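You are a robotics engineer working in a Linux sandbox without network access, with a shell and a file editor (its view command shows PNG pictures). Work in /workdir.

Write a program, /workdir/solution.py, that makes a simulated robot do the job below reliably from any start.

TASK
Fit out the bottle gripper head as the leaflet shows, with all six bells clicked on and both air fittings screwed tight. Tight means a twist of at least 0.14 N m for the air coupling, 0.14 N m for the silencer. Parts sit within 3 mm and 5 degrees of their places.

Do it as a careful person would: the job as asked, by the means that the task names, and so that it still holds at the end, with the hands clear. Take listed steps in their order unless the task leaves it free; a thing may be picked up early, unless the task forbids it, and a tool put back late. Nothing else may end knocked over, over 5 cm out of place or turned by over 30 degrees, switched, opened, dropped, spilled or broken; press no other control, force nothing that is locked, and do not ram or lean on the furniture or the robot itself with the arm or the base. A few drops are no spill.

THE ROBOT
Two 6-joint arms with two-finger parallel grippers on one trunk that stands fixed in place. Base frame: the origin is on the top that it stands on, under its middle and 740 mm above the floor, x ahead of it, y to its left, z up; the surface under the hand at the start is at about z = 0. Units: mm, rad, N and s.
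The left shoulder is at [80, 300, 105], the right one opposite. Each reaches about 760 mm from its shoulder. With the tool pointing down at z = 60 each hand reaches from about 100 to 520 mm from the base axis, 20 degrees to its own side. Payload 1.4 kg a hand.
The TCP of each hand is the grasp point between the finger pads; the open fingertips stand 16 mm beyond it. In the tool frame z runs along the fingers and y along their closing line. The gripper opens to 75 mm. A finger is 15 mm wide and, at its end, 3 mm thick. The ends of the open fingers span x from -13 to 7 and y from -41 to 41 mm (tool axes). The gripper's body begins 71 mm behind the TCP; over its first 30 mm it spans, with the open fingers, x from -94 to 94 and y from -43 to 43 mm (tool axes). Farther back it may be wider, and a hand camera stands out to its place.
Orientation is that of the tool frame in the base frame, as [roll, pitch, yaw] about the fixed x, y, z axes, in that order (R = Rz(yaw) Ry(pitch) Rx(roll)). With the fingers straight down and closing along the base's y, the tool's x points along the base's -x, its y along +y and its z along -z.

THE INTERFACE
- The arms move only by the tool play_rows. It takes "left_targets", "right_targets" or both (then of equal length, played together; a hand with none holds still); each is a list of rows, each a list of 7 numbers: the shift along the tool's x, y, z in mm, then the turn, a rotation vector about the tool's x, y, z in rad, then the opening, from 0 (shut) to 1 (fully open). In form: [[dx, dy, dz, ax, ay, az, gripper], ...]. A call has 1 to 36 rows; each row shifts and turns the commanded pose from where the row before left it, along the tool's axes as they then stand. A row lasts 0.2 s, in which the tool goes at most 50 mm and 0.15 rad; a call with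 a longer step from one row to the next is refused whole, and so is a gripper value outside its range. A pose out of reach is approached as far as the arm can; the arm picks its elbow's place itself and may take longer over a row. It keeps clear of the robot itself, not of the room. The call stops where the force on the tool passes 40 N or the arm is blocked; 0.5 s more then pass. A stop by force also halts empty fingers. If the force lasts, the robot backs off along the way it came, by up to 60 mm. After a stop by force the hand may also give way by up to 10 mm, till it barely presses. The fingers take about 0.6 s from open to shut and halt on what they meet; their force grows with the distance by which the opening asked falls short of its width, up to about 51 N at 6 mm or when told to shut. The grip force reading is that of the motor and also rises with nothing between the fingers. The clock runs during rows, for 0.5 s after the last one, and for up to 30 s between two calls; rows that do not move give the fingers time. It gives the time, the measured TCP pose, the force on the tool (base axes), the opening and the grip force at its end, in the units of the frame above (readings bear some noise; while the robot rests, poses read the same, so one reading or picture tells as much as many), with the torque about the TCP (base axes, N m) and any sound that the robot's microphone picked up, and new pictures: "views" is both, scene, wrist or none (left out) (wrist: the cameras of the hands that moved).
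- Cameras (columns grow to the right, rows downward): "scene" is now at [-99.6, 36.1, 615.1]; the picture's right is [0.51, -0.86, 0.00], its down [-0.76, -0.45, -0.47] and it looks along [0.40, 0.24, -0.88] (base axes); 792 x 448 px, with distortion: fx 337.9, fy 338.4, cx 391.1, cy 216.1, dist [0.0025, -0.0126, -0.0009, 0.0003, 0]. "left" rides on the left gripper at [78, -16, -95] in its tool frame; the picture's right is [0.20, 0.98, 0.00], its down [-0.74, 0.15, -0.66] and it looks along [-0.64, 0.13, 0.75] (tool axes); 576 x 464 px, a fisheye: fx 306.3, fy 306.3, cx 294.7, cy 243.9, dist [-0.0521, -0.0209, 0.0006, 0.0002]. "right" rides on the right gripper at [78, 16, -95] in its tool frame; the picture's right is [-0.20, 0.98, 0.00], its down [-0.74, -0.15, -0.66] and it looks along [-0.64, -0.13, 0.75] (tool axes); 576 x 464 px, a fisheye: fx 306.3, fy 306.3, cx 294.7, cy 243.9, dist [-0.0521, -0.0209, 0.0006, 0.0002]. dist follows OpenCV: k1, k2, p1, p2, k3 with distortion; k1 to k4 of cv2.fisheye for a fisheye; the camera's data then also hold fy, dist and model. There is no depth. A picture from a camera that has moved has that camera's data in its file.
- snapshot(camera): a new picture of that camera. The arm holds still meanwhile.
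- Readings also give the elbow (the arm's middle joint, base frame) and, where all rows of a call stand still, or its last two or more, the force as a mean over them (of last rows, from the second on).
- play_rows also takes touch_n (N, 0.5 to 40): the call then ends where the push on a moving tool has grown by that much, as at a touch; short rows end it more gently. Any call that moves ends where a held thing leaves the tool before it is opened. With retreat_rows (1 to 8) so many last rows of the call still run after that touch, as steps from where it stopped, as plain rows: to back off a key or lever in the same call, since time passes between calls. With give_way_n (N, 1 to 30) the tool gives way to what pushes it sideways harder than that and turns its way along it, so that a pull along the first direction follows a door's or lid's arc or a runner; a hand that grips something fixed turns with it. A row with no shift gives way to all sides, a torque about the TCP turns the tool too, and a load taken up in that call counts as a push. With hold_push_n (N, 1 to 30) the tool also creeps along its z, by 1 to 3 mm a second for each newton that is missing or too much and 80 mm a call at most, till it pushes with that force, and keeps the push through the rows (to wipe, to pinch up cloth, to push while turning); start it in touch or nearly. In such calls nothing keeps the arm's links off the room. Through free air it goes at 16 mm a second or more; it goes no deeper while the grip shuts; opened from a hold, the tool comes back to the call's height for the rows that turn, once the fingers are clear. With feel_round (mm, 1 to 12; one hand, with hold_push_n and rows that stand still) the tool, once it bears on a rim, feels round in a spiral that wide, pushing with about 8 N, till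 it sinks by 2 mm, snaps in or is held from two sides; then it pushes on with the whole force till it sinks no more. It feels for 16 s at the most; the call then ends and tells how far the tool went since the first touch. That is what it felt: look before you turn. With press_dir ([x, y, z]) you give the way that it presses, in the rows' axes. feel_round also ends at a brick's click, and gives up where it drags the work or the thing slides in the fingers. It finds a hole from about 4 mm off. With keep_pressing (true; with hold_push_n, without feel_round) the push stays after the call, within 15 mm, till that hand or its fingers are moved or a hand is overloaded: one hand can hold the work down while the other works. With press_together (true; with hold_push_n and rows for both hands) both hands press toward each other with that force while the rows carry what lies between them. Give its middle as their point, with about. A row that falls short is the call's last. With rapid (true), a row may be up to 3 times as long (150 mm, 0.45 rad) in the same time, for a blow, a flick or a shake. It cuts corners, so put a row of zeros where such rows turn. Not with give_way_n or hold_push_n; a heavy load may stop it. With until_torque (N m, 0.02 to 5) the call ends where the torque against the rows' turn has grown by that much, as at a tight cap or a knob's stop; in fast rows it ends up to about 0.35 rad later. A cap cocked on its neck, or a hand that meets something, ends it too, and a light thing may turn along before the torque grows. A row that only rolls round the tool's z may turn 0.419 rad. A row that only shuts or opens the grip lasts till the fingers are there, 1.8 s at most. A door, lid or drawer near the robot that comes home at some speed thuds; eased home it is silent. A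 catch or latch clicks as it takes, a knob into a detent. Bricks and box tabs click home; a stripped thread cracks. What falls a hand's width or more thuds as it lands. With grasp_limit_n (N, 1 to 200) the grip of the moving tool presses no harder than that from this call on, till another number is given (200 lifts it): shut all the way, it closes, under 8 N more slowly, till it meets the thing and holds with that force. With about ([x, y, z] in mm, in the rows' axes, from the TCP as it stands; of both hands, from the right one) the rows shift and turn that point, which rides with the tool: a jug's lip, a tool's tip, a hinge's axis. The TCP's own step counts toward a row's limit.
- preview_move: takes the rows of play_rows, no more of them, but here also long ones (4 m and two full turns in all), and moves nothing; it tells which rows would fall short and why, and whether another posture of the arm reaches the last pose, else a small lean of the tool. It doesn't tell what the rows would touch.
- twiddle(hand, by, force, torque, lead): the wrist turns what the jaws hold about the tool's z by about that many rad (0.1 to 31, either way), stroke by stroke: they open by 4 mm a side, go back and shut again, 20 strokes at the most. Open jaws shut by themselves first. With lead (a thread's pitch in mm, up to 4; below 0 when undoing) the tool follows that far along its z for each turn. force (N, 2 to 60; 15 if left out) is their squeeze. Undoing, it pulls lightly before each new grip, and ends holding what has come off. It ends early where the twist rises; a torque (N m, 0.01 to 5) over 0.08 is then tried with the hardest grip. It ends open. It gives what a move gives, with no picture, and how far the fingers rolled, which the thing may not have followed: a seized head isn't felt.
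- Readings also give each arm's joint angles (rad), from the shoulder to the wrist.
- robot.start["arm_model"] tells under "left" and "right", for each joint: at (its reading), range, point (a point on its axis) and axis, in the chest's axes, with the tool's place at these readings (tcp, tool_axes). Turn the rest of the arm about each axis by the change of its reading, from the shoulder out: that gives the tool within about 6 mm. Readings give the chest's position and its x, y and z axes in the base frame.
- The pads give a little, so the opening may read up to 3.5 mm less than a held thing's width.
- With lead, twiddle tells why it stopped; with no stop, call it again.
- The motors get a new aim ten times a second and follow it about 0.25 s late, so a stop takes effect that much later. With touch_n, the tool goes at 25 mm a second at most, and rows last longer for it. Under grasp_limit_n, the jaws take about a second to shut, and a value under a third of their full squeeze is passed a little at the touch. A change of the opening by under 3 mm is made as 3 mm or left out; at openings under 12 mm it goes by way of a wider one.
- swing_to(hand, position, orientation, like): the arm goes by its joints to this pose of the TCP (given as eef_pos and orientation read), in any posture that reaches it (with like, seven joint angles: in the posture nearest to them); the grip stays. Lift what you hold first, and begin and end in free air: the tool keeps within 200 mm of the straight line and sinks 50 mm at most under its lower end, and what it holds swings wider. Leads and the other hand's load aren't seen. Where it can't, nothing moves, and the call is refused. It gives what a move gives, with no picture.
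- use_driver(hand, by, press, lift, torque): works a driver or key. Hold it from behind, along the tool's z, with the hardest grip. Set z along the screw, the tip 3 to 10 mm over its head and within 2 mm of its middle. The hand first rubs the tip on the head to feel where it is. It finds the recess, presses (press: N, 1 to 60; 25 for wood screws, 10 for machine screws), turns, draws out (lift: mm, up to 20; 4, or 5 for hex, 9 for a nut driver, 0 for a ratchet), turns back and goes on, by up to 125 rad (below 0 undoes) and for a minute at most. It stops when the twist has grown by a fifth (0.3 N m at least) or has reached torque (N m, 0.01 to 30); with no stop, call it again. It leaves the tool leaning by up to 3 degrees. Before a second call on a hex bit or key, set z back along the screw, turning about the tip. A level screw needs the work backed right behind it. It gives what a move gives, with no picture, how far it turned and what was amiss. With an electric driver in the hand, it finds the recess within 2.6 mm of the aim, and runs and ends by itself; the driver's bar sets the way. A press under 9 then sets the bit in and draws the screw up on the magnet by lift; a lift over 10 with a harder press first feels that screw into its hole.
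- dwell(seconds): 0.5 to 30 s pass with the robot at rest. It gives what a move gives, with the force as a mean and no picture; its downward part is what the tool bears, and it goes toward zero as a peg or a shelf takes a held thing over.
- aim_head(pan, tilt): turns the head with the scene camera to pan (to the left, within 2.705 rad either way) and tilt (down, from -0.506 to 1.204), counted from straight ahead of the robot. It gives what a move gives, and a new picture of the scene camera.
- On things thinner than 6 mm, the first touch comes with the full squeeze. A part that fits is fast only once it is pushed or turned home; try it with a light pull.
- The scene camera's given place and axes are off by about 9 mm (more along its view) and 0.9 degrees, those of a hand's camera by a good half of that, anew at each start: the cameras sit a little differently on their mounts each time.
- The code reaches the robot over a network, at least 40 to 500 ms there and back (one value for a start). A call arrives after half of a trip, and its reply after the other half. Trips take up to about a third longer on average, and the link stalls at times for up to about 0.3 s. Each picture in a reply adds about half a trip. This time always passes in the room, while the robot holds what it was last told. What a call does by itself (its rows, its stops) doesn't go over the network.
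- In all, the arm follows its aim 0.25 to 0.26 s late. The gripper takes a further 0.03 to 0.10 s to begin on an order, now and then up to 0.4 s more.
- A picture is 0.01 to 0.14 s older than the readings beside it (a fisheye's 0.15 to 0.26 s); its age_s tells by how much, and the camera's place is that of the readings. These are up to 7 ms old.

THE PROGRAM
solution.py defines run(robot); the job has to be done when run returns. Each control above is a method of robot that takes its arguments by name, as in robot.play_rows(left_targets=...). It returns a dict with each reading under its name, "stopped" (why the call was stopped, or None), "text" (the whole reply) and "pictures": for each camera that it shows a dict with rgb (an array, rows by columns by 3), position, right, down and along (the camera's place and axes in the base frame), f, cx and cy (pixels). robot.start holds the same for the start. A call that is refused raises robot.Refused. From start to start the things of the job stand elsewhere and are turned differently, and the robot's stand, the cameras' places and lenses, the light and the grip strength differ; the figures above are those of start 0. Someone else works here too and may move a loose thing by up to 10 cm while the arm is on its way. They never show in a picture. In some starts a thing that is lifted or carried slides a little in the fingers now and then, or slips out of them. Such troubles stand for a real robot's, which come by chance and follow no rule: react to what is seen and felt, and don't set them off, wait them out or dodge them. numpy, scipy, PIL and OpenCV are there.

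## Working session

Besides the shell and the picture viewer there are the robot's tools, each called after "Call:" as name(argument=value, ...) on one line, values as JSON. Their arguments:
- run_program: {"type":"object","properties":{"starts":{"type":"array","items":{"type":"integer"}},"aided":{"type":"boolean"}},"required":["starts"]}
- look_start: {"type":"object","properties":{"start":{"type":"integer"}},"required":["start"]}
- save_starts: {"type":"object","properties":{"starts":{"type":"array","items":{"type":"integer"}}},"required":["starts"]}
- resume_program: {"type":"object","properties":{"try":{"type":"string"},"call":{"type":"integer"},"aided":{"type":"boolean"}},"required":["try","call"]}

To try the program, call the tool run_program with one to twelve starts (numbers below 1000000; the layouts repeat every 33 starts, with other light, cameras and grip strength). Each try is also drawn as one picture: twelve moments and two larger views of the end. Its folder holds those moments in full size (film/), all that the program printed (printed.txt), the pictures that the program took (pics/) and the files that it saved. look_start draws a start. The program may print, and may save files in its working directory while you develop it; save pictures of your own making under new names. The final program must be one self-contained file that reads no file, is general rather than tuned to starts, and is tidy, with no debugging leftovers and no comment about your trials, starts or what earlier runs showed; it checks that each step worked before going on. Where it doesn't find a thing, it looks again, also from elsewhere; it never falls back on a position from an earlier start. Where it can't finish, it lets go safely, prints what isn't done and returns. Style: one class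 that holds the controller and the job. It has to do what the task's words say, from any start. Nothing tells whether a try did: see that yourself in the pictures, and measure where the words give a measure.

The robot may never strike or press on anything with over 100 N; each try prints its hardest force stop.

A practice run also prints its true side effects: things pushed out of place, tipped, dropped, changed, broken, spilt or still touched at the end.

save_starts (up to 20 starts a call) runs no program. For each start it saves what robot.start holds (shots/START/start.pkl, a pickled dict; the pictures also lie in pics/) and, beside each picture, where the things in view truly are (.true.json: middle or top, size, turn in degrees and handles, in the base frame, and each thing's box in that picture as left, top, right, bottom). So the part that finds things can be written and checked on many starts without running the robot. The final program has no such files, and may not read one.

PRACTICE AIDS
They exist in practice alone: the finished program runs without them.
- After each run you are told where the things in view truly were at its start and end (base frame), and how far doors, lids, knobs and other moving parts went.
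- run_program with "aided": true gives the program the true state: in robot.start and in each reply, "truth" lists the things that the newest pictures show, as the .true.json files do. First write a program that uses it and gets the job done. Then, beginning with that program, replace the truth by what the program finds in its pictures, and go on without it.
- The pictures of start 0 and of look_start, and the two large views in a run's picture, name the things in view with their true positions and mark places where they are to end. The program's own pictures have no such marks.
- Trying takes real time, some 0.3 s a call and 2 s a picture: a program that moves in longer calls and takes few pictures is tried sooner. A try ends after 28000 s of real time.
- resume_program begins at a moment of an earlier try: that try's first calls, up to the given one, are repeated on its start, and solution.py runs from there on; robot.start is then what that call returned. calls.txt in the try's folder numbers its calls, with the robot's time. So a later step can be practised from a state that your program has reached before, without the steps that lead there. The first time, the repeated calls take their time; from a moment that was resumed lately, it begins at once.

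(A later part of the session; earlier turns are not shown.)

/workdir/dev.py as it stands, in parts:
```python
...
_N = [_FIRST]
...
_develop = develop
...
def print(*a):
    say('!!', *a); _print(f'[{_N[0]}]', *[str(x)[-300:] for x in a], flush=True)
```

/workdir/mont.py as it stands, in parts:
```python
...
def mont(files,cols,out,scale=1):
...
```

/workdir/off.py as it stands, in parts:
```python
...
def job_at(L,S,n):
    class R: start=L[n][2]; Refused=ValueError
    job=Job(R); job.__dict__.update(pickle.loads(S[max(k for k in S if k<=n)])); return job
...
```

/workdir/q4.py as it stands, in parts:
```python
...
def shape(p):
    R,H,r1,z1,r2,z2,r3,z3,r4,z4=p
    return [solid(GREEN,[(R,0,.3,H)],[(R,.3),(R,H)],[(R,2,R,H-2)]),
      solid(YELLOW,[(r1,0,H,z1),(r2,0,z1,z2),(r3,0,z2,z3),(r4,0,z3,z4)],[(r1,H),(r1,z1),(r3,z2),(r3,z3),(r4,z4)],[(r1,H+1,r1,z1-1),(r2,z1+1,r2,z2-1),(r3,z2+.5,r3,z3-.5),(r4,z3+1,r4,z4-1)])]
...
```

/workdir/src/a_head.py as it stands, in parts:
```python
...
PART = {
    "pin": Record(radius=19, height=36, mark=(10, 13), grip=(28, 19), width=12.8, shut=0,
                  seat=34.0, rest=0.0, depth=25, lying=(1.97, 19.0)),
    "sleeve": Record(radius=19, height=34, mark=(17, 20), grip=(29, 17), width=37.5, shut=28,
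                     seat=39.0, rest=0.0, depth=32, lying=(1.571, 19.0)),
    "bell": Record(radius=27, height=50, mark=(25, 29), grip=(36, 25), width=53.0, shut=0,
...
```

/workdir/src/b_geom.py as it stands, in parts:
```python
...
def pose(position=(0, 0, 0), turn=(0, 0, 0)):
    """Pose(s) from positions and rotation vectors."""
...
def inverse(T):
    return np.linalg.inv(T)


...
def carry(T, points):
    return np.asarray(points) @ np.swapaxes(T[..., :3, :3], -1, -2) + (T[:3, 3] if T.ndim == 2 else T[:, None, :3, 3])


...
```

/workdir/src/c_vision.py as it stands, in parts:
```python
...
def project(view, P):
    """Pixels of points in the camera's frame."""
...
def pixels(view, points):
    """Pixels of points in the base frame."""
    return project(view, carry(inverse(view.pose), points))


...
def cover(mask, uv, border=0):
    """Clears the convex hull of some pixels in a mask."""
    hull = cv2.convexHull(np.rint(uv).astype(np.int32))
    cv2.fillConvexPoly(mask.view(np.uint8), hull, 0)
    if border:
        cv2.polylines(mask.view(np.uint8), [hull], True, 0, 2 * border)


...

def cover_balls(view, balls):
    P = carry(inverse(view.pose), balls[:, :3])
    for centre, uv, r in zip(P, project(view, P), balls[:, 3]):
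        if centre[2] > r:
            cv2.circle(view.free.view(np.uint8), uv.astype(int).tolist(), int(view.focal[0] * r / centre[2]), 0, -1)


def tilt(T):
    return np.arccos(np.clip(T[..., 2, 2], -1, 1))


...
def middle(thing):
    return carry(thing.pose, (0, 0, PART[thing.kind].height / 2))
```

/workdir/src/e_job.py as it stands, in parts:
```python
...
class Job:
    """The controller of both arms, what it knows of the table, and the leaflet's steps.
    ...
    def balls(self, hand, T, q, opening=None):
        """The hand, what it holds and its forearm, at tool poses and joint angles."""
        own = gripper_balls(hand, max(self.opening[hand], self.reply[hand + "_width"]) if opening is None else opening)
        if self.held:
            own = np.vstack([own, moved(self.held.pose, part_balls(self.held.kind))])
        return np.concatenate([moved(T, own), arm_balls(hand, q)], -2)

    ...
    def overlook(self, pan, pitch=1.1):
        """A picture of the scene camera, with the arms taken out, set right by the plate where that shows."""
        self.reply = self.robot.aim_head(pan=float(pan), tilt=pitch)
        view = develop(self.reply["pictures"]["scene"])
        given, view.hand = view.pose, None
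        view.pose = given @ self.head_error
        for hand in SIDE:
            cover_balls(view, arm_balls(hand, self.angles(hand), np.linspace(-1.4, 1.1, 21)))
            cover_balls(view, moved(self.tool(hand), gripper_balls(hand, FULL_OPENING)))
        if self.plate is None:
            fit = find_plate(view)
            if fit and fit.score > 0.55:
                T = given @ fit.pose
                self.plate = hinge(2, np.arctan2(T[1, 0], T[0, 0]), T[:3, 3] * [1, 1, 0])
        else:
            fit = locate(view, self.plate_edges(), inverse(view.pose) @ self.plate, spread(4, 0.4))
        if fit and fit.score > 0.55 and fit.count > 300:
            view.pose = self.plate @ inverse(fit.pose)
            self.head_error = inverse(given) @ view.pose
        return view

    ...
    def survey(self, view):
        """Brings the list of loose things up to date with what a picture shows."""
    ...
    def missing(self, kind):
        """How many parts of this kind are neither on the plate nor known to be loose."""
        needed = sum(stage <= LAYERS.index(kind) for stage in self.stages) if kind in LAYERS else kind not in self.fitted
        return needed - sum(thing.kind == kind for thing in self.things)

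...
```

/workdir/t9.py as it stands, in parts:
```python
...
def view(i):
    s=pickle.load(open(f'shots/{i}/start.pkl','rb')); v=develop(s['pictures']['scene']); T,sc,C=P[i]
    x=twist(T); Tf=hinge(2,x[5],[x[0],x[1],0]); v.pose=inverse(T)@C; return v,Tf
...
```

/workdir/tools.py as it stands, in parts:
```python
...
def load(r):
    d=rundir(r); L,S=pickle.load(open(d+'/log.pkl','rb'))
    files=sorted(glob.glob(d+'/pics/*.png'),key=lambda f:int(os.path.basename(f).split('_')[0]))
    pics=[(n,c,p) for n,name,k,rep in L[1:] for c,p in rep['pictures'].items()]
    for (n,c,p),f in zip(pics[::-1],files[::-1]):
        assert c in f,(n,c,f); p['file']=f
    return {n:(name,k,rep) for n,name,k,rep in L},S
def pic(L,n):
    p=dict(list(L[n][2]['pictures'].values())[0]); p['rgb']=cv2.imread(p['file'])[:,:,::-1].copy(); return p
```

```bash
cd /workdir && cat src/g_job.py src/z_run.py; cat build.py dev.py tools.py off.py x6.py
```

```text
    # ------------------------------------------------------------ handling

    def has_room(self, hand, T, opening, room, straight):
        return np.isfinite(self.rate(hand, T[None], opening, room, straight, 0.25)[0])

    def pick(self, hand, thing, T, opening):
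        """Looks at a thing from close by and takes it with about this tool pose; False if it is elsewhere."""
        kind, facts, planned = thing.kind, PART[thing.kind], thing.pose
        self.opening[hand] = opening
        self.approach(hand, T, 14, 3)
        view = self.look(hand)
        self.survey(view)
        fit = fit_part(view, kind, thing.pose, on_table(thing.pose, 6), self.room(hand, thing))
        say('  pick', fit and (round(float(fit.score), 2), fit.pose[:3, 3] - planned[:3, 3]))  #dev
        if not fit or fit.score < 0.55 or np.linalg.norm(fit.pose[:3, 3] - planned[:3, 3]) > 15:
            return False
        thing.pose = fit.pose
        turn = 0 if standing(planned) else np.angle((fit.pose[:2, 2] @ [1, 1j]) / (planned[:2, 2] @ [1, 1j]))
        T = hinge(2, turn, grip_point(kind, thing.pose)) @ pose(-grip_point(kind, planned)) @ T
        if not self.has_room(hand, T, opening, self.room(hand, thing), 10):
            return False
        self.move(hand, [above(T, 14), above(T, 6)], 15)
        self.move(hand, [T])
        self.settle(hand, T, 2.0)
        width = self.grip(hand, facts.shut)
        say('  grip', width, self.reply[hand + '_finger_force'], twist(inverse(T) @ self.tool(hand))[:3])  #dev
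        if not self.holding(hand) or abs(width - (facts.shut or facts.width)) > 4:
            raise RuntimeError(f"the fingers missed a {kind}")
        in_hand = inverse(self.tool(hand)) @ thing.pose
        in_hand = in_hand @ hinge(2, np.arctan2(-in_hand[1, 0], in_hand[1, 1]))
        in_hand[1, 3] -= carry(inverse(self.tool(hand)), grip_point(kind, thing.pose))[1]
        self.held = Record(kind=kind, pose=in_hand)
        self.things = [other for other in self.things if other is not thing]
        self.move(hand, [above(self.tool(hand), 14)])
        return True

    def let_go(self, hand, opening, lift):
        """Opens the fingers and lifts them clear."""
        self.held = None
        self.grip(hand, opening)
        self.move(hand, [above(self.tool(hand), lift)])

    def put_down(self, hand, T):
        """Sets the held part on the table at about this tool pose."""
        kind = self.held.kind
        self.approach(hand, T, 14, 3)
        view = self.look(hand)
        self.see_held(view)
        self.survey(view)
        T = above(T, -carry(T @ self.held.pose, np.vstack(hoops(kind)))[:, 2].min())
        if not self.has_room(hand, T, PART[kind].width + 11, self.room(hand), 10):
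            raise RuntimeError(f"there is no room to set a {kind} down")
        self.move(hand, [above(T, 14), above(T, 6)], 15)
        self.glide(hand, [above(T, -2)], 4, touch_n=5)
        rep(self, hand, T, 'down')  #dev
        rest = self.tool(hand) @ self.held.pose
        if tilt(rest) < 0.7:
            rest = pose(rest[:3, 3] * [1, 1, 0])
        self.things.append(Record(kind=kind, pose=rest, distance=300.0, tries=0))
        self.let_go(hand, PART[kind].width + 11, 14)

    def set_aside(self, hand):
        """Sets the held part down on a free spot: standing if it can, or else lying."""
        kind, tilts = self.held.kind, tilt(leaning(0.0, LEANS) @ self.held.pose)
        lean = LEANS[np.argmin(tilts if tilts.min() < 0.3 else abs(tilts - np.pi / 2) + 0.3 * abs(LEANS))]
        T = set_downs(kind, self.held.pose, self.free_spots(self.held, [hand]), YAWS[::2], leaning(0.0, lean)).reshape(-1, 4, 4)
        self.put_down(hand, T[np.argmin(self.rate(hand, T, wide_open(kind), self.room(hand), 14))])

    # ------------------------------------------------------------ fitting

    def line_up(self, hand, place, T):
        """Brings the held part over its place by eye; gives the tool's pose for the part seated."""
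        facts = PART[self.held.kind]
        for _ in range(3):
            view = self.look(hand)
            plate = self.see_plate(view)
            say('  plate', plate is not None and carry(inverse(self.plate) @ plate, place + [0, 0, 50]) - place - [0, 0, 50])  #dev
            self.see_held(view)
            part_pose = righted(self.tool(hand) @ self.held.pose)
            part_pose[:3, 3] = carry(self.plate if plate is None else plate, place + [0, 0, facts.seat])
            T = part_pose @ inverse(self.held.pose)
            miss = twist(inverse(self.tool(hand)) @ above(T, facts.depth + 13))
            held, self.held = self.held, None
            fine, self.held = self.has_room(hand, T, facts.width + 10, self.room(hand, socket=place), facts.depth + 13), held
            if not fine:
                raise RuntimeError(f"a {held.kind} has slid too far in the fingers")
            if np.linalg.norm(miss[:3]) < 8 and np.linalg.norm(miss[3:]) < 0.1:
                break
            self.move(hand, [above(T, facts.depth + 13)])
        for height in 8, 4, 2.5, 1.5:
            self.move(hand, [above(T, facts.depth + height)])
            if height < 8 and np.linalg.norm((self.tool(hand) - T)[:2, 3]) < 1.2:
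                break
        rep(self, hand, above(T, facts.depth + 3), 'over')  #dev
        return T

    def height(self, hand, T):
        return self.tool(hand)[2, 3] - T[2, 3]

    def lower(self, hand, T):
        """Lowers the held part gently into its place; False if it catches on the way."""
        facts = PART[self.held.kind]
        for _ in range(5):
            before = self.height(hand, T)
            self.glide(hand, [above(T, max(facts.rest - 2, min(before, facts.depth) - 22))], 5, touch_n=6)
            rep(self, hand, T, 'lower')  #dev
            if not self.holding(hand):
                break
            if self.height(hand, T) < facts.rest + 2.5:
                return True
            if before - self.height(hand, T) < 1:
                break
        return False

    def insert(self, hand, place, T):
        """Puts the held part in its place, feeling for the way if it catches; gives the tool's seated pose."""
        kind, facts = self.held.kind, PART[self.held.kind]
        self.approach(hand, T, facts.depth + 13, 2)
        for attempt in range(3):
            T = self.line_up(hand, place, T)
            if self.lower(hand, T):
                return T
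            if (attempt or kind != "pin") and self.holding(hand):
                self.play(hand, rest=4, feel_round=4, hold_push_n=8, press_dir=(-T[2, :3]).tolist())
                say(self.reply['text'][-300:]); rep(self, hand, T, 'felt')  #dev
                if self.height(hand, T) < facts.rest + 2.5:
                    return above(self.tool(hand), -self.height(hand, T))
            if not self.holding(hand):
                break
            self.move(hand, [above(self.tool(hand), facts.depth + 13 - self.height(hand, T))])
        raise RuntimeError(f"a {kind} does not go in")

    def press(self, hand):
        """Pushes down, harder and harder, till something snaps, and takes the push off again."""
        start, pushed = self.tool(hand), 0.0
        while not self.snapped and pushed < 30 and self.reply[hand + "_wrist_force"][2] < 31:
            step = 3.0 if pushed else 8.0
            if self.play(hand, [above(self.reading(hand), -step)]):
                return
            pushed += step
            rep(self, hand, start, 'press')  #dev
        self.play(hand, [above(self.reading(hand), pushed + self.height(hand, start))])
        rep(self, hand, start, 'eased')  #dev

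    def click(self, hand, T):
        """Clicks the held bell on; if the fingers slide on it, presses it home by its funnel."""
        top = above(self.tool(hand) @ self.held.pose, -self.height(hand, T)) @ pose((0, 0, PART["bell"].height))
        self.held = None
        self.press(hand)
        self.let_go(hand, PART["bell"].width + 10, PART["bell"].depth + 6 - self.height(hand, T))
        for _ in range(2):
            if not self.snapped:
                over = pose(top[:3, 3] + [0, 0, 16] - carry(T, (0, 0, PAD))) @ T
                self.opening[hand] = 36
                self.move(hand, [above(over, 5)])
                self.move(hand, [over])
                self.glide(hand, [above(over, -30)], 5, touch_n=6)
                rep(self, hand, over, 'funnel')  #dev
                self.press(hand)
                self.move(hand, [above(over, 5)])
        return self.snapped

    def screw(self, hand, place, T):
        """Screws the held fitting down in strokes, then slowly till the twist shows that it is tight."""
        kind, axis = self.held.kind, carry(T @ self.held.pose, (0, 0, 0))
        opening, self.held = PART[kind].width + 10, None

        def turned(angles, height):
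            return hinge(2, angles, axis + [0, 0, height]) @ pose(-axis) @ T

        def twist_read():
            return self.reply[hand + "_torque"][2]

        angles = np.arange(-16, 17) * 0.132
        poses = turned(angles, 0)
        q = self.aim(hand, poses)
        free = leeway(q) > LEEWAY
        free[free] = clearance(self.room(hand, socket=place), self.balls(hand, poses[free], q[free], opening)) > 4
        last = max([-1, *np.flatnonzero(~free[:15])]) + 1
        first = min([last + 16, *np.flatnonzero(~free[17:]) + 17]) - 1
        stroke, idle, total, stiff = angles[last:16][::-1], [], 0.0, False
        say('  stroke', angles[first], angles[last])  #dev
        self.play(hand, [above(self.reading(hand), -3)])
        while total < 45:
            self.grip(hand, 0, 22)
            if stiff:
                twists = []
                for angle in np.linspace(angles[first], angles[last], 2 * (first - last) + 1)[2:14]:
                    if self.glide(hand, turned([angle], 0)):
                        break
                    twists.append(twist_read() - np.clip(np.median(idle or [0.06]), 0, 0.15))
                    if sum(t > TIGHT for t in twists) >= 2:
                        break
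                say('  twists', np.array(twists))  #dev
                if sum(t > TIGHT for t in twists) >= 2 or sum(t > 0.7 * TIGHT for t in twists) >= 5:
                    self.let_go(hand, opening, 40)
                    return True
                stiff = False
            else:
                start = self.tool(hand)
                stiff = self.glide(hand, turned(stroke, max(3.5 - 0.3 * total, -0.5)), until_torque=0.15)
                rep(self, hand, turned(angles[last], 0), 'stroke %.1f' % total)  #dev
                idle += [twist_read()] * (not stiff)
                stiff = stiff or twist_read() > 0.2
            now = twist(self.tool(hand) @ inverse(T))[5]
            total += max((angles[first] if len(idle) > 1 or total else 0) - now, 0.3)
            self.grip(hand, opening)
            height = max(5 - 0.3 * total, 1)
            self.move(hand, turned(np.r_[angles[(angles > now) & (angles < angles[first])], angles[first]], height))
            self.settle(hand, turned(angles[first], height), 1.5)
            stroke = angles[last:first][::-1]
        self.let_go(hand, opening, 40)
        return False

    def sits(self, hand, kind, place):
        """Looks whether a part sits in its place; one that does not is noted as loose."""
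        view = self.look(hand)
        plate = self.see_plate(view)
        base = (self.plate if plate is None else plate) @ pose(place)
        seat = above(base, PART[kind].seat)
        if kind == "pin":
            blue, a = colour_masks(view)["pin"], np.arange(36) * np.pi / 18
            stem = pixels(view, carry(seat, [(0, 0, z) for z in range(24, 35)]))
            rim = pixels(view, carry(base, np.column_stack([22 * np.cos(a), 22 * np.sin(a), 0 * a + RIM_TOP])))
            say('  sits', lookup(blue, stem).mean(), lookup(blue, rim).mean())  #dev
            if lookup(blue, stem).mean() > 0.6 and lookup(blue, rim).mean() < 0.25:
                return True
        else:
            screens = [(PORT.get(kind, SOCKET), np.array([0, 0, -PART[kind].seat]))]
            fit = fit_part(view, kind, seat, spread([1, 1, 4], 1.5), screens=screens)
            say('  sits', fit and (round(float(fit.score), 2), twist(inverse(seat) @ fit.pose) * [1, 1, 1, 57, 57, 57]))  #dev
            if fit and fit.score > 0.5 and np.linalg.norm(fit.pose[:3, 3] - seat[:3, 3]) < 3 and tilt(fit.pose) < 0.09:
                return True
        return False

    def mount(self, hand, place, T):
        """Puts the held part in its place, makes it fast and checks it."""
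        kind, facts = self.held.kind, PART[self.held.kind]
        self.snapped = False
        T = self.insert(hand, place, T)
        if kind == "bell":
            fast = self.click(hand, T)
        elif kind in PORTS:
            fast = self.screw(hand, place, T)
        else:
            fast = self.let_go(hand, facts.width + 10, facts.depth + 6) is None
        if kind in PORTS:
            self.fitted.append(kind)
        else:
            self.stages[[socket is place for socket in SOCKETS].index(True)] += 1
        if not (self.sits(hand, kind, place) and fast):
            say('  NOT SEATED?', kind, fast)  #dev

    # ------------------------------------------------------------ the leaflet's steps

    def advance(self, kind):
        """Does one carry toward mounting a part of this kind, or looks for one."""
        checkpoint(self)  #dev
        plan = self.plan(kind)
        if plan is None:
            say(kind, 'no plan, missing', self.missing(kind)); things(self)  #dev
            self.search(kind, self.plate[:3, 3])
        elif plan.hand != self.working:
            self.take_over(plan.hand)
        else:
            say(kind, plan.hand, 'cost %.1f' % plan.cost, plan.thing.pose[:3, 3].round(), int(np.degrees(tilt(plan.thing.pose))), '->', plan.goal[:3, 3].round() if plan.place is None else plan.place, 'lean', int(np.degrees(np.arccos(-plan.grip[2, 2]))), 't', self.reply['time'])  #dev
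            plan.thing.tries += 1
            if self.pick(plan.hand, plan.thing, plan.grip, plan.opening):
                if plan.place is None:
                    self.put_down(plan.hand, plan.goal)
                else:
                    self.mount(plan.hand, plan.place, plan.goal)

    def recover(self):
        """After a mishap: frees the hand, lifts it, and looks for what it has lost."""
        hand = self.working
        if hand is None:
            return
        self.play(hand, rest=2)
        lost = self.held if self.held and not self.holding(hand) else None
        if lost or not self.held:
            self.held = None
            self.grip(hand, self.reply[hand + "_width"] + 12)
        near = self.tool(hand)[:3, 3] * [1, 1, 0]
        clear = above(self.tool(hand), 25)
        if clear[2, 3] < CRUISING and leeway(self.aim(hand, clear)) > 0:
            self.glide(hand, [clear])
        if self.held:
            self.set_aside(hand)
        else:
            self.inspect(hand, near)
            if lost and self.missing(lost.kind) > 0:
                self.search(lost.kind, near)

    def fit_all(self, kind):
        """Mounts all parts of a kind; False if that fails time and again."""
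        fruitless, troubled = 0, False
        while self.open_places(kind) and fruitless < 14:
            count = len(self.open_places(kind))
            try:
                if troubled:
                    self.recover()
                troubled = False
                self.advance(kind)
            except (RuntimeError, self.robot.Refused) as mishap:
                print("Trying again:", mishap)
                troubled = True
            fruitless = 0 if len(self.open_places(kind)) < count else fruitless + 1
        return not self.open_places(kind)

    def work(self):
        try:
            self.find_workplace()
            things(self)  #dev
            all(self.fit_all(kind) for kind in PART)
            if self.held:
                self.recover()
            self.park()
        except (RuntimeError, self.robot.Refused) as mishap:
            print("Stopped:", mishap)
        undone = [kind for kind in PART if (min(self.stages) <= LAYERS.index(kind) if kind in LAYERS else kind not in self.fitted)]
        print("Not done: " + ", ".join(undone) if undone else "The head is fitted out.")


def run(robot):
    Job(robot).work()
"""build.py [final] [exp=file] [from=run:call]"""
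import sys,glob,pickle,zlib,base64
def build(args):
    src=''.join(open(f).read() for f in sorted(glob.glob('/workdir/src/*.py')))
    if 'final' in args: return ''.join(l for l in src.splitlines(True) if not l.rstrip().endswith('#dev'))
    o=dict(a.split('=') for a in args if '=' in a); first,state=0,''
    if 'from' in o:
        r,c=o['from'].split(':'); first=int(c); S=pickle.load(open(glob.glob(f'/workdir/runs/{r}*/log.pkl')[0],'rb'))[1]
        if first not in S: print(sorted(S))
        state=base64.b64encode(zlib.compress(S[first])).decode()
    src+=f'\n_FIRST={first}\n_STATE={state!r}\n_OUT={o.get("out","")!r}\n'+open('/workdir/dev.py').read()
    if 'exp' in o: src+=open('/workdir/'+o['exp']).read()
    return src
if __name__=='__main__':
    s=build(sys.argv[1:]); compile(s,'solution.py','exec'); open('/workdir/solution.py','w').write(s)


# ================= development hooks =================
import pickle as _pk, time as _tm, base64 as _b64, zlib as _zl, os as _os, traceback as _tb
np.set_printoptions(precision=2, suppress=True, linewidth=190)
_LOG = []
_N = [_FIRST]
_VIEW = [None]
_FITS = []
def say(*a):
    print(f'[{_N[0]}]', *a, flush=True)
def _flush():
    v = _VIEW[0]
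    if v is not None and _FITS:
        im = cv2.resize(np.clip(v.rgb, 0, 255).astype(np.uint8)[:, :, ::-1], None, fx=2, fy=2, interpolation=cv2.INTER_CUBIC)
        for uv, hits, score in _FITS:
            if score < .45: continue
            for u, h in zip(uv, hits):
                cv2.circle(im, tuple(np.rint((u + .5) * 2 - .5).astype(int).tolist()), 1, (0, 255, 0) if h else (255, 0, 255), -1)
            cv2.putText(im, '%.2f' % score, tuple((uv.mean(0) * 2).astype(int).tolist()), 0, .5, (255, 255, 0), 1)
        cv2.imwrite(f'{_OUT}fit{v.n:04d}.jpg', im, [1, 80])
    _FITS.clear()
_develop = develop
def develop(p):
    _flush(); v = _develop(p); v.n = _N[0]; _VIEW[0] = v; return v
_locate = locate
def locate(view, *a):
    f = _locate(view, *a)
    if f is not None: _FITS.append((f.uv, f.hits, f.score))
    return f
class Spy:
    def __init__(s, r): s.r = r; s.start = r.start; s.Refused = r.Refused; s.keep('start', {}, r.start)
    def keep(s, name, k, rep):
        d = {a: b for a, b in rep.items() if a != 'pictures'}
        d['pictures'] = {c: {a: b for a, b in p.items() if a != 'rgb'} for c, p in (rep.get('pictures') or {}).items()}
        _LOG.append((_N[0], name, k, d))
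    def __getattr__(s, name):
        def f(**k):
            _N[0] += 1
            rep = getattr(s.r, name)(**k); s.keep(name, k, rep)
            if rep.get('stopped') and 'changed by as much' not in rep['stopped']: say('stopped:', rep['stopped'][:150])
            if rep.get('heard') and rep['heard']!='snap': say('heard:', rep['heard'])
            return rep
        return f
_STATES = {}
def checkpoint(job):
    _STATES[_N[0]] = _pk.dumps({k: v for k, v in job.__dict__.items() if k not in ('robot', 'reply')})
def run(robot):
    job = Job(Spy(robot)); t = _tm.process_time(); t0 = _tm.time()
    if _STATE: job.__dict__.update(_pk.loads(_zl.decompress(_b64.b64decode(_STATE)))); Job.find_workplace = lambda s: None
    try:
        (globals().get('experiment') or Job.work)(job)
    except Exception:
        print(_tb.format_exc())
    finally:
        _flush()
        _pk.dump((_LOG, _STATES), open(_OUT + 'log.pkl', 'wb'))
        say('cpu %.0f wall %.0f sim %.0f' % (_tm.process_time() - t, _tm.time() - t0, job.reply['time']))
def things(job):
    for k in PART: say(k,[(*t.pose[:3,3].round().astype(int).tolist(),int(np.degrees(tilt(t.pose))),int(t.distance)) for t in job.things if t.kind==k])
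def arms(job,h):
    e=job.errors[h]; s=np.sqrt(np.diag(job.doubt[h])); k=np.r_[[57.3]*6,1,1,1,[57.3]*3,1,1,1,[57.3]*7]
    say(h,e*k,'\n   +-',s*k)
def rep(job,h,T,tag=''):
    r=job.reply; t=job.tool(h)
    say('  ',tag,'off',(t[:3,3]-T[:3,3]).round(1),np.degrees(twist(t@inverse(T))[3:]).round(1),'F',r[h+'_wrist_force'],'Mz',r[h+'_torque'][2],'w',r[h+'_width'],r[h+'_finger_force'],r.get('heard') or '','T' if r['stopped'] else '')
_out = open(_OUT + 'say.txt', 'w')
_print = print
def say(*a):
    _print(f'[{_N[0]}]', *a, file=_out, flush=True)
def print(*a):
    say('!!', *a); _print(f'[{_N[0]}]', *[str(x)[-300:] for x in a], flush=True)
import glob,pickle,cv2,numpy as np,os
def rundir(r): return glob.glob(f'/workdir/runs/{r}*')[0]
def load(r):
    d=rundir(r); L,S=pickle.load(open(d+'/log.pkl','rb'))
    files=sorted(glob.glob(d+'/pics/*.png'),key=lambda f:int(os.path.basename(f).split('_')[0]))
    pics=[(n,c,p) for n,name,k,rep in L[1:] for c,p in rep['pictures'].items()]
    for (n,c,p),f in zip(pics[::-1],files[::-1]):
        assert c in f,(n,c,f); p['file']=f
    return {n:(name,k,rep) for n,name,k,rep in L},S
def pic(L,n):
    p=dict(list(L[n][2]['pictures'].values())[0]); p['rgb']=cv2.imread(p['file'])[:,:,::-1].copy(); return p
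"""offline: exec the dev build, rebuild views from a run"""
import build,pickle,sys
exec(build.build(['out=/tmp/']))
from tools import *
from mont import mont
def job_at(L,S,n):
    class R: start=L[n][2]; Refused=ValueError
    job=Job(R); job.__dict__.update(pickle.loads(S[max(k for k in S if k<=n)])); return job
def view_at(L,S,n):
    job=job_at(L,S,n); h=list(L[n][2]['pictures'])[0]; v=_develop(pic(L,n)); v.n=n; v.hand=h; v.angles=job.angles(h)
    v.pose=job.tool(h)@camera_mount(h,job.errors[h]); cover_gripper(v,job.tool(h),job.reply[h+'_width']); return job,v
def draw(v,fits,k=2,half=None):
    im=cv2.resize(np.clip(v.rgb,0,255).astype(np.uint8)[:,:,::-1],None,fx=k,fy=k,interpolation=cv2.INTER_CUBIC)
    for f in fits:
        if f is None: continue
        for u,h in zip(f.uv,f.hits): cv2.circle(im,tuple(np.rint((u+.5)*k-.5).astype(int).tolist()),1,(0,255,0) if h else (255,0,255),-1)
    if half:
        c=(fits[0].uv.min(0)+fits[0].uv.max(0))/2*k; im=cv2.getRectSubPix(im,(2*half,2*half),tuple(c.tolist()))
    return im
def experiment(job):
    job.find_workplace(); things(job); checkpoint(job)
    m=lambda: {k:job.missing(k) for k in PART if job.missing(k)}
    a=m()
    for pan in (0.,-1.1,1.1,-.5,.5):
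        if not any(v>0 for v in m().values()): break
        job.survey(job.overlook(pan,1.15))
    things(job); checkpoint(job)
    print(job.plate[:2,3].round(),int(np.degrees(np.arctan2(job.plate[1,0],job.plate[0,0]))),a,m())
```

```bash
cd /workdir && cat r1.py | head -40; cat crop.py mont.py; ls runs/014_start19; cat runs/014_start19/say.txt; ls shots/19 shots/19/*
```

```text
exec(open('off.py').read())
import json
P=pickle.load(open('plates.pkl','rb'))
def layout(n):
    class R: start=pickle.load(open(f'shots/{n}/start.pkl','rb')); Refused=ValueError
    job=Job(R); T=P[n][0]; job.plate=hinge(2,np.arctan2(T[1,0],T[0,0]),T[:3,3]*[1,1,0]); job.leaflet=job.plate@pose(LEAFLET_PLACE)
    v=_develop(R.start['pictures']['scene']); f=find_leaflet(v,T); job.lscore=f and round(float(f.score),2)
    if f and f.score>.4: job.leaflet=job.plate@inverse(T)@v.pose@f.pose
    seen=[]
    for f in glob.glob(f'shots/{n}/pics/*.true.json'):
        for t in json.load(open(f))['things']:
            k=[k for k in LAYERS if k in t['name']]
            if k and t['centre'] not in seen:
                seen.append(t['centre']); job.things.append(Record(kind=k[0],pose=pose(np.array(t['centre'])*[1,1,0]),distance=300,tries=0))
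    return job
if __name__=='__main__':
  for n in P:
    job=layout(n); out=[]
    for t in job.things:
        job.working=None; c={h:job.grips(h,t)[0].min()-3 for h in SIDE}
        if min(c.values())>7: out.append((t.kind,t.pose[:2,3].astype(int).tolist(),round(float(min(c.values())),1)))
    job.things=[]; s=[]
    for kind,st in (('pin',1),('sleeve',2),('bell',3)):
        job.stages=[st]*6; s.append(round(float(max(min(job.fits(h,kind,p)[0].min() for h in SIDE) for p in SOCKETS)),1))
    for kind in PORTS: s.append([round(float(job.fits(h,kind,PORTS[kind])[0].min()),1) for h in SIDE])
    print(n,job.lscore,(inverse(job.plate)@job.leaflet)[:2,3].round(),job.plate[:2,3].round(),s,out)
import sys,os
from tools import *
from mont import mont
run=rundir(sys.argv[1]); cols=int(sys.argv[2]); mode=sys.argv[3]; L,_=load(sys.argv[1])
ims=[]
for n in sys.argv[4:]:
    raw=n.endswith('r'); n=int(n.rstrip('r'))
    f=f'{run}/fit{n:04d}.jpg'
    im=cv2.imread(f) if os.path.exists(f) and not raw else cv2.resize(pic(L,n)['rgb'][:,:,::-1],None,fx=2,fy=2,interpolation=cv2.INTER_CUBIC)
    if mode=='c': im=im[200:600,370:770].copy()
    elif mode=='m': im=cv2.resize(im[60:760,200:960],None,fx=.6,fy=.6,interpolation=cv2.INTER_AREA)
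    else: im=cv2.resize(im,None,fx=.5,fy=.5,interpolation=cv2.INTER_AREA)
    cv2.putText(im,str(n),(3,16),0,.6,(0,255,255),2); ims.append(im)
mont(ims,cols,'/workdir/v/a.png')
import sys,cv2,numpy as np,glob
def mont(files,cols,out,scale=1):
    ims=[cv2.imread(f) if isinstance(f,str) else f for f in files]
    H=max(i.shape[0] for i in ims);W=max(i.shape[1] for i in ims)
    o=[]
    for f,i in zip(files,ims):
        z=np.zeros((H,W,3),np.uint8); z[:i.shape[0],:i.shape[1]]=i
        if isinstance(f,str): cv2.putText(z,f.split('/')[-1][:-4],(3,14),0,.5,(0,255,255),1)
        o.append(z)
    while len(o)%cols:o.append(o[0]*0)
    m=np.vstack([np.hstack(o[k:k+cols]) for k in range(0,len(o),cols)])
    if scale!=1: m=cv2.resize(m,None,fx=scale,fy=scale,interpolation=cv2.INTER_AREA if scale<1 else cv2.INTER_CUBIC)
    cv2.imwrite(out,m)
if __name__=='__main__':
    mont(sys.argv[3:],int(sys.argv[1]),'/workdir/v/a.png',float(sys.argv[2]))
calls.txt
film
film.png
fit0005.jpg
fit0006.jpg
fit0007.jpg
fit0008.jpg
fit0009.jpg
fit0010.jpg
fit0011.jpg
fit0012.jpg
log.pkl
pics
printed.txt
say.txt
solution.py
[7] pin [(424, 192, 0, 0, 832), (306, 77, 0, 0, 750)]
[7] sleeve [(395, 87, 0, 0, 805), (152, 267, 0, 0, 710), (127, 198, 0, 0, 679), (635, 2, -1, 0, 979), (245, -202, 0, 0, 724)]
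[7] bell [(414, 283, -2, 0, 840), (45, 528, -2, 0, 822), (491, 769, -1, 0, 1140)]
[7] coupling [(389, 433, 13, 90, 879)]
[7] silencer [(571, 566, 14, 90, 1053)]
[12] pin [(424, 193, -1, 0, 816), (306, 78, 0, 0, 731), (432, -219, -1, 0, 827), (544, -143, -1, 0, 890), (358, -39, 0, 0, 760), (206, -104, 0, 0, 685)]
[12] sleeve [(396, 87, 0, 0, 784), (152, 268, 1, 0, 699), (127, 198, 1, 0, 670), (636, 2, -1, 0, 979), (245, -202, 0, 0, 718), (451, -96, 0, 0, 821)]
[12] bell [(414, 283, -3, 1, 834), (45, 529, -2, 0, 801), (491, 769, -1, 0, 1141)]
[12] coupling [(388, 433, 13, 90, 865)]
[12] silencer [(570, 566, 14, 90, 1038)]
[12] !! [300. 254.] 0 {'pin': 4, 'sleeve': 1, 'bell': 3} {'bell': 3}
[12] cpu 11 wall 60 sim 37
shots/19/start.pkl

shots/19:
pics
start.pkl

shots/19/pics:
000_left.json
000_left.png
000_left.true.json
000_right.json
000_right.png
000_right.true.json
000_scene.json
000_scene.png
000_scene.true.json
```

```bash
cd /workdir && rm -f v/a.png && python3 crop.py 014_start19 2 f 5 6 7 8 9 10 11 12 && python3 -c "
import cv2;i=cv2.imread('v/a.png');print(i.shape);cv2.imwrite('v/a.png',cv2.resize(i,None,fx=.83,fy=.83,interpolation=cv2.INTER_AREA))"; cat runs/014_start19/printed.txt | head -50
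```

```text
(1792, 1584, 3)
[12] [300. 254.] 0 {'pin': 4, 'sleeve': 1, 'bell': 3} {'bell': 3}
```

View /workdir/v/a.png

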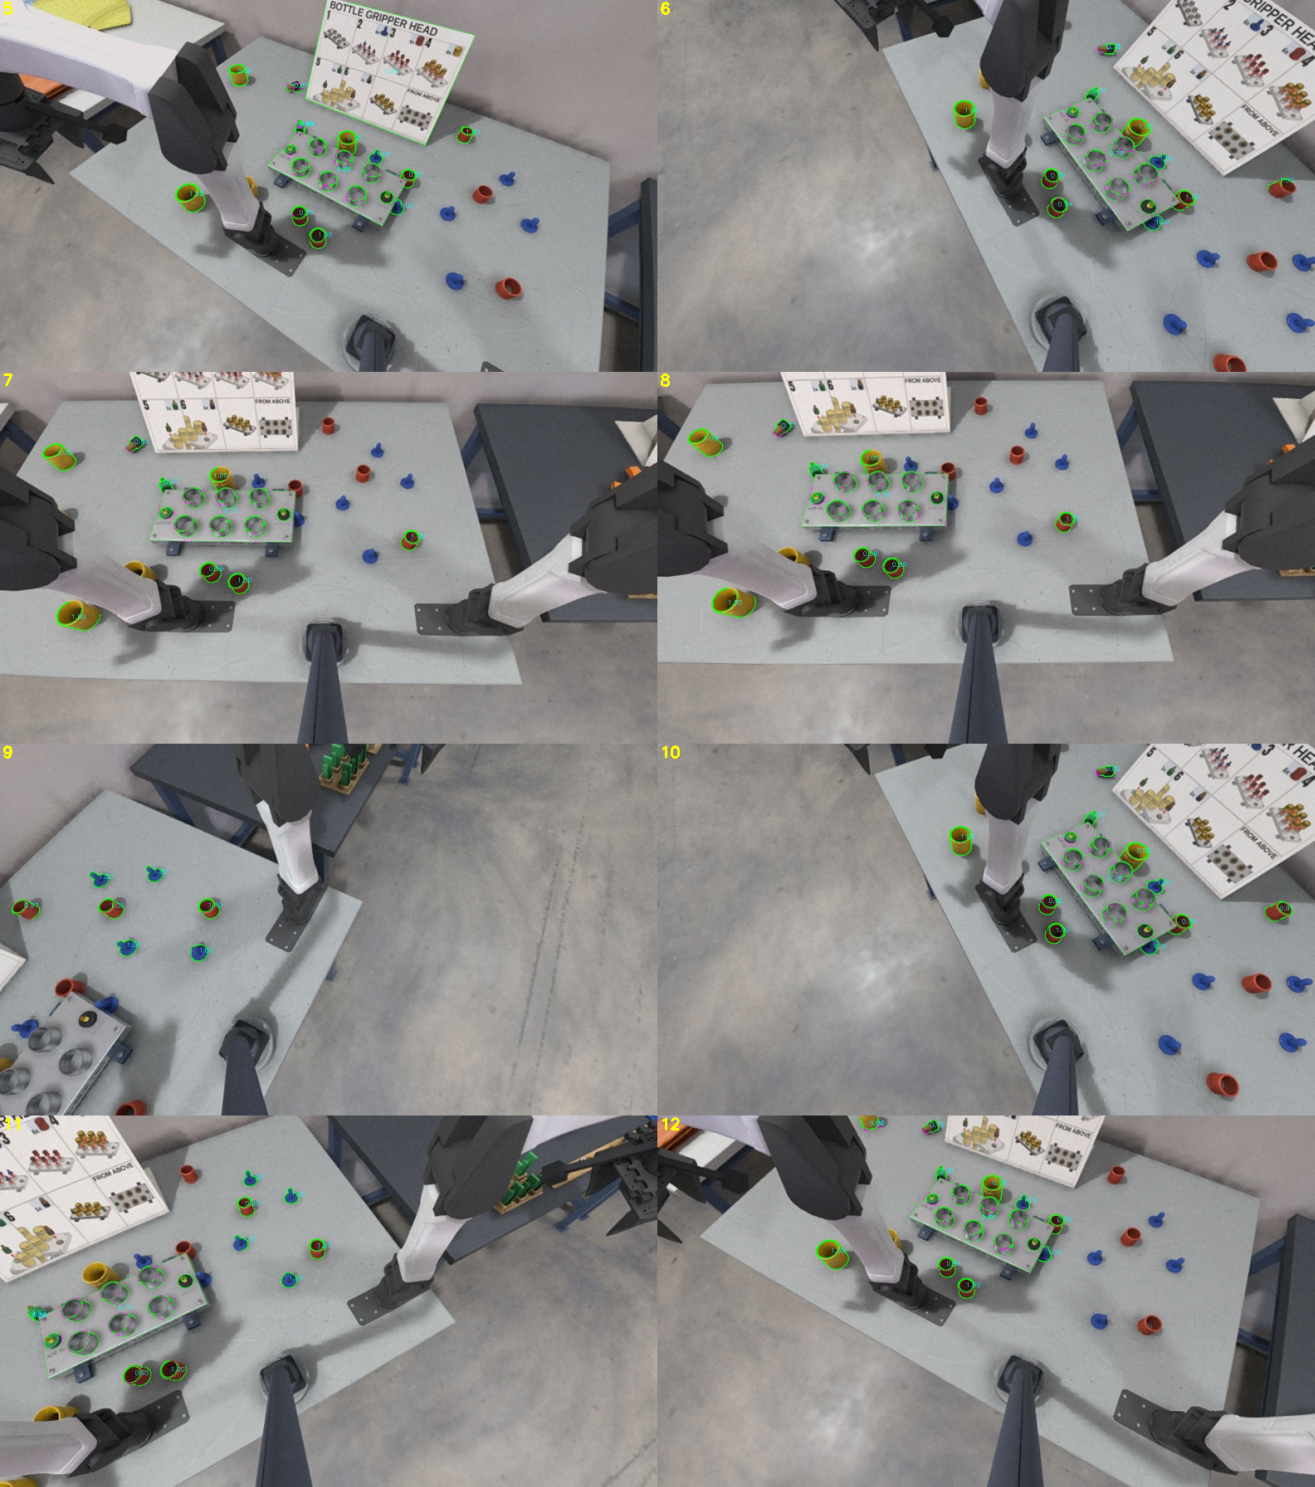

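```bash
cd /workdir && python3 - <<'E'
import re
s=open('src/c_vision.py').read()
a=s.index('def cover_balls'); b=s.index('def tilt')
s=s[:a]+'''def cover_balls(view, balls):
    a = np.arange(12)[:, None] * np.pi / 6
    for centre, r in zip(carry(inverse(view.pose), balls[:, :3]), balls[:, 3]):
        if centre[2] > r:
            across = np.linalg.svd(centre[None])[2][1:]
            cover(view.free, project(view, centre + r * (np.cos(a) * across[0] + np.sin(a) * across[1])))


'''+s[b:]
open('src/c_vision.py','w').write(s)
E
cat > s1.py <<'E'
exec(open('off.py').read())
def replay(run,show=None):
    L,S=load(run); ns=[n for n in L if L[n][0]=='aim_head']; it=iter(ns)
    class R:
        start=L[ns[0]-1][2]; Refused=ValueError
        def aim_head(**k):
            n=next(it); r=dict(L[n][2]); r['pictures']={'scene':pic(L,n)}; _N[0]=n; return r
    job=Job(R); j0=job_at(L,S,ns[-1]); job.leaflet=j0.leaflet; ims=[]
    for n in ns:
        v=job.overlook(0)
        if job.plate is None: continue
        job.survey(v)
        im=np.clip(v.rgb,0,255).astype(np.uint8)[:,:,::-1].copy(); im[~v.free]//=2
        for t in job.things:
            u=pixels(v,middle(t)[None])[0]
            if carry(inverse(v.pose),middle(t))[2]>0: cv2.circle(im,u.astype(int).tolist(),16,(0,255,0),1)
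        ims.append(im)
    print(run,{k:job.missing(k) for k in PART if job.missing(k)})
    return job,ims
if __name__=='__main__':
    o=[]
    for s in sys.argv[1:]:
        job,ims=replay('014_start'+s+'/'); o+=[ims[k] for k in (-2,-1)]
    mont(o,2,'v/a.png',.9)
E
sed -i "s#return glob.glob(f'/workdir/runs/{r}\*')\[0\]#return (glob.glob(f'/workdir/runs/{r}') or glob.glob(f'/workdir/runs/{r}*'))[0]#" tools.py; nproc; time python3 s1.py 1 2 7 12 19 21 22 27 28 29 31 32
```

```text
2
[12] 014_start1/ {'pin': 1}
[12] 014_start2/ {'pin': 2, 'bell': 1}
[7] 014_start7/ {'bell': 1}
[12] 014_start12/ {'pin': 1, 'sleeve': 1}
[12] 014_start19/ {'bell': 3}
[10] 014_start21/ {}
[10] 014_start22/ {}
[12] 014_start27/ {'sleeve': 2}
[12] 014_start28/ {'bell': 1}
[12] 014_start29/ {'sleeve': 1}
[12] 014_start31/ {}
[12] 014_start32/ {'bell': 1}
real	2m20.109s
user	4m27.570s
sys	0m0.957s
```

```bash
cd /workdir && python3 -c "
import cv2;i=cv2.imread('v/a.png');print(i.shape);h=i.shape[0]//12
import numpy as np
cv2.imwrite('v/b.png',np.vstack([i[k*h:(k+1)*h] for k in (0,1,3)]));cv2.imwrite('v/c.png',np.vstack([i[k*h:(k+1)*h] for k in (7,8,11)]))"
```

```text
(4838, 1426, 3)
```

View /workdir/v/b.png

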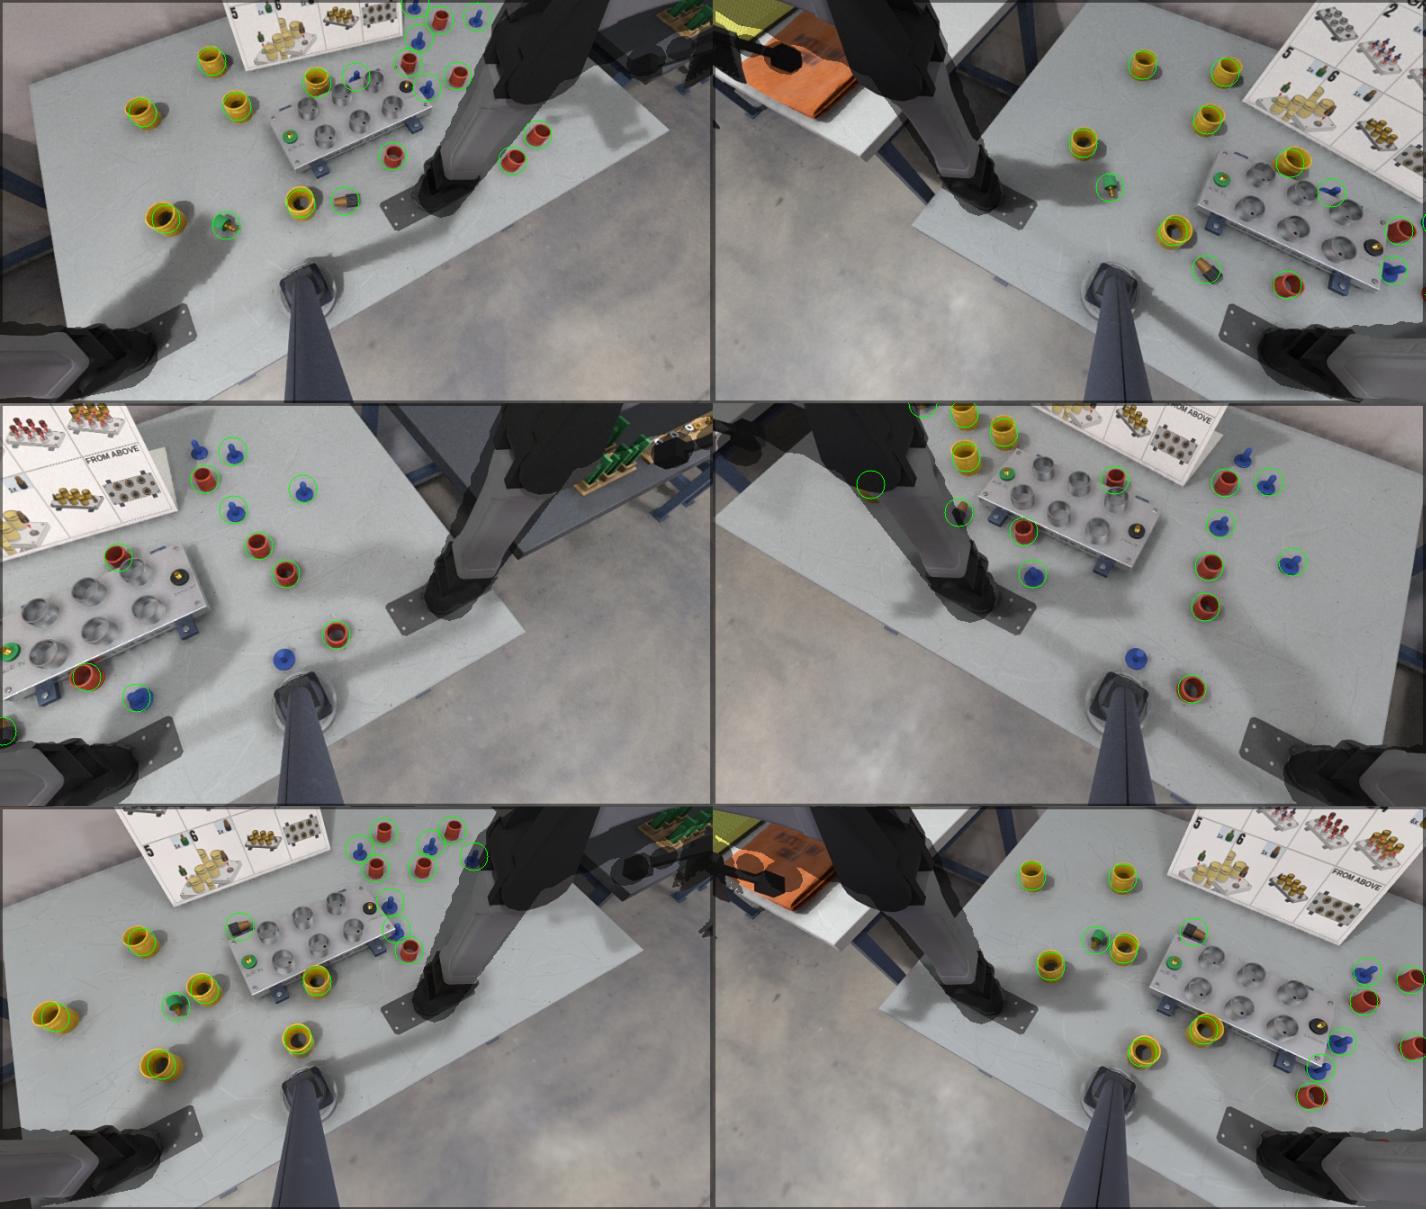

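```bash
cd /workdir && cat > s2.py <<'E'
exec(open('off.py').read())
L,S=load('014_start2/'); ims=[]
for n in (8,9,10,12):
    job=job_at(L,S,12); v=_develop(pic(L,n)); v.pose=v.pose@job.head_error
    print(n,L[n][1],v.pose[:3,3])
    im=cv2.resize(np.clip(v.rgb,0,255).astype(np.uint8)[:,:,::-1],None,fx=2,fy=2,interpolation=cv2.INTER_CUBIC)
    a=np.linspace(0,2*np.pi,60)
    def ring(x,y,r,z,c):
        u=pixels(v,np.column_stack([x+r*np.cos(a),y+r*np.sin(a),z+0*a]))*2+.5
        cv2.polylines(im,[u.astype(np.int32)],True,c,1)
    ring(0,0,62,0,(0,255,0)); ring(0,0,38,30,(0,255,255))
    for z in (100,200,300,400): ring(-160*z/560,0,18,z,(255,255,0))
    c=pixels(v,np.array([[0,0,0.]]))[0]*2
    ims.append(cv2.getRectSubPix(im,(600,500),(float(c[0]),float(min(c[1]+80,645)))))
mont(ims,2,'v/a.png')
E
rm v/a.png; python3 s2.py
```

```text
[0] 8 {'pan': 0.0, 'tilt': 1.15} [-93.76  -2.96 607.98]
[0] 9 {'pan': -1.1, 'tilt': 1.15} [-132.74  -60.41  607.98]
[0] 10 {'pan': 1.1, 'tilt': 1.15} [-127.27   57.73  608.08]
[0] 12 {'pan': 0.5, 'tilt': 1.15} [-100.43   29.14  608.08]
```

View /workdir/v/a.png

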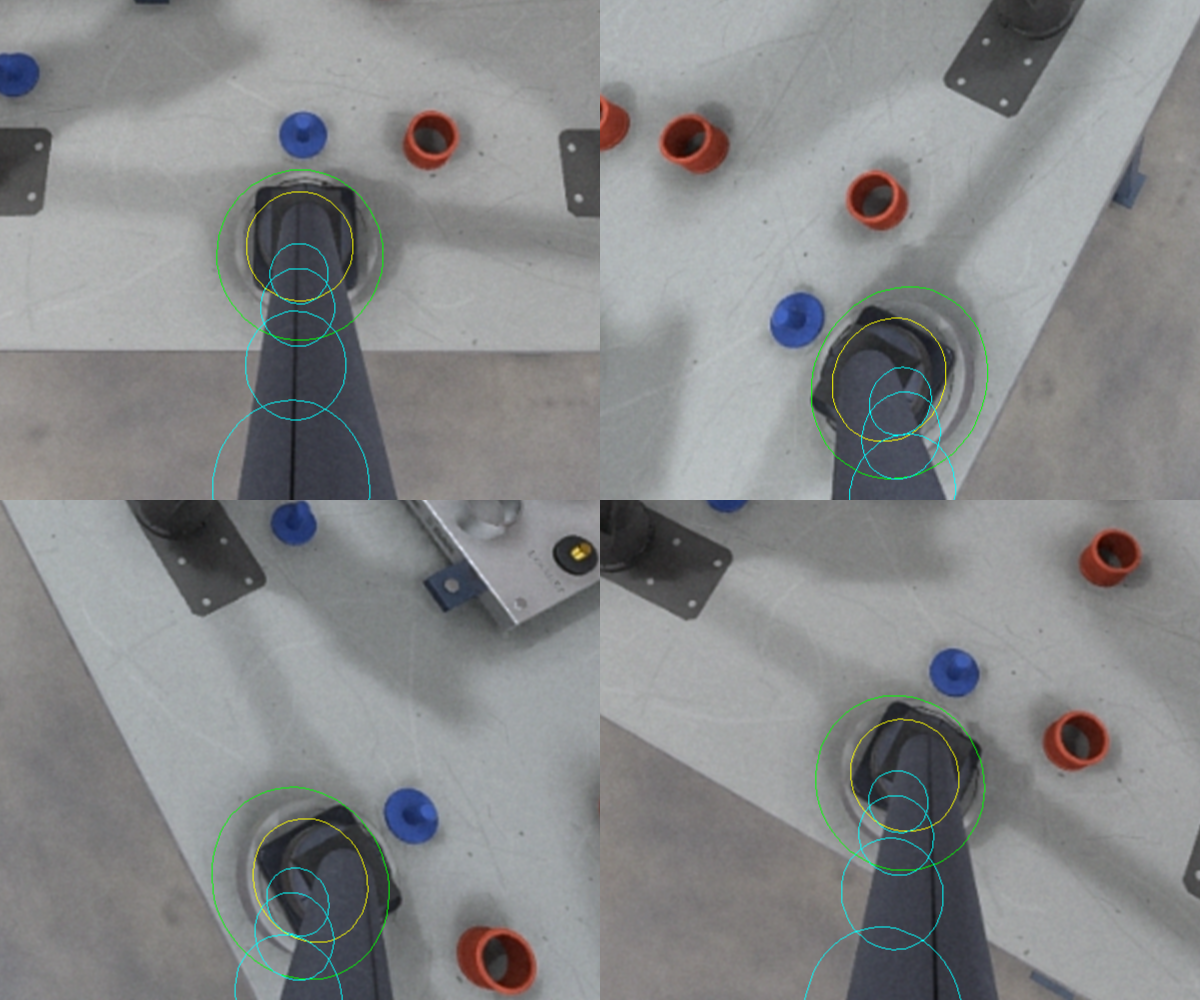

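```bash
cd /workdir && ls runs/014_start2/film; rm v/a.png; python3 mont.py 2 1 $(ls runs/014_start2/film/* | sed -n '1p;6p') $(ls runs/014_start22/film/* | sed -n '1p;6p'); python3 -c "
import cv2;print(cv2.imread('/workdir/v/a.png').shape)"
```

```text
00_0s.png
01_6s.png
02_12s.png
03_14s.png
04_19s.png
05_22s.png
06_25s.png
07_28s.png
08_31s.png
09_35s.png
10_38s.png
11_38s.png
(800, 1280, 3)
```

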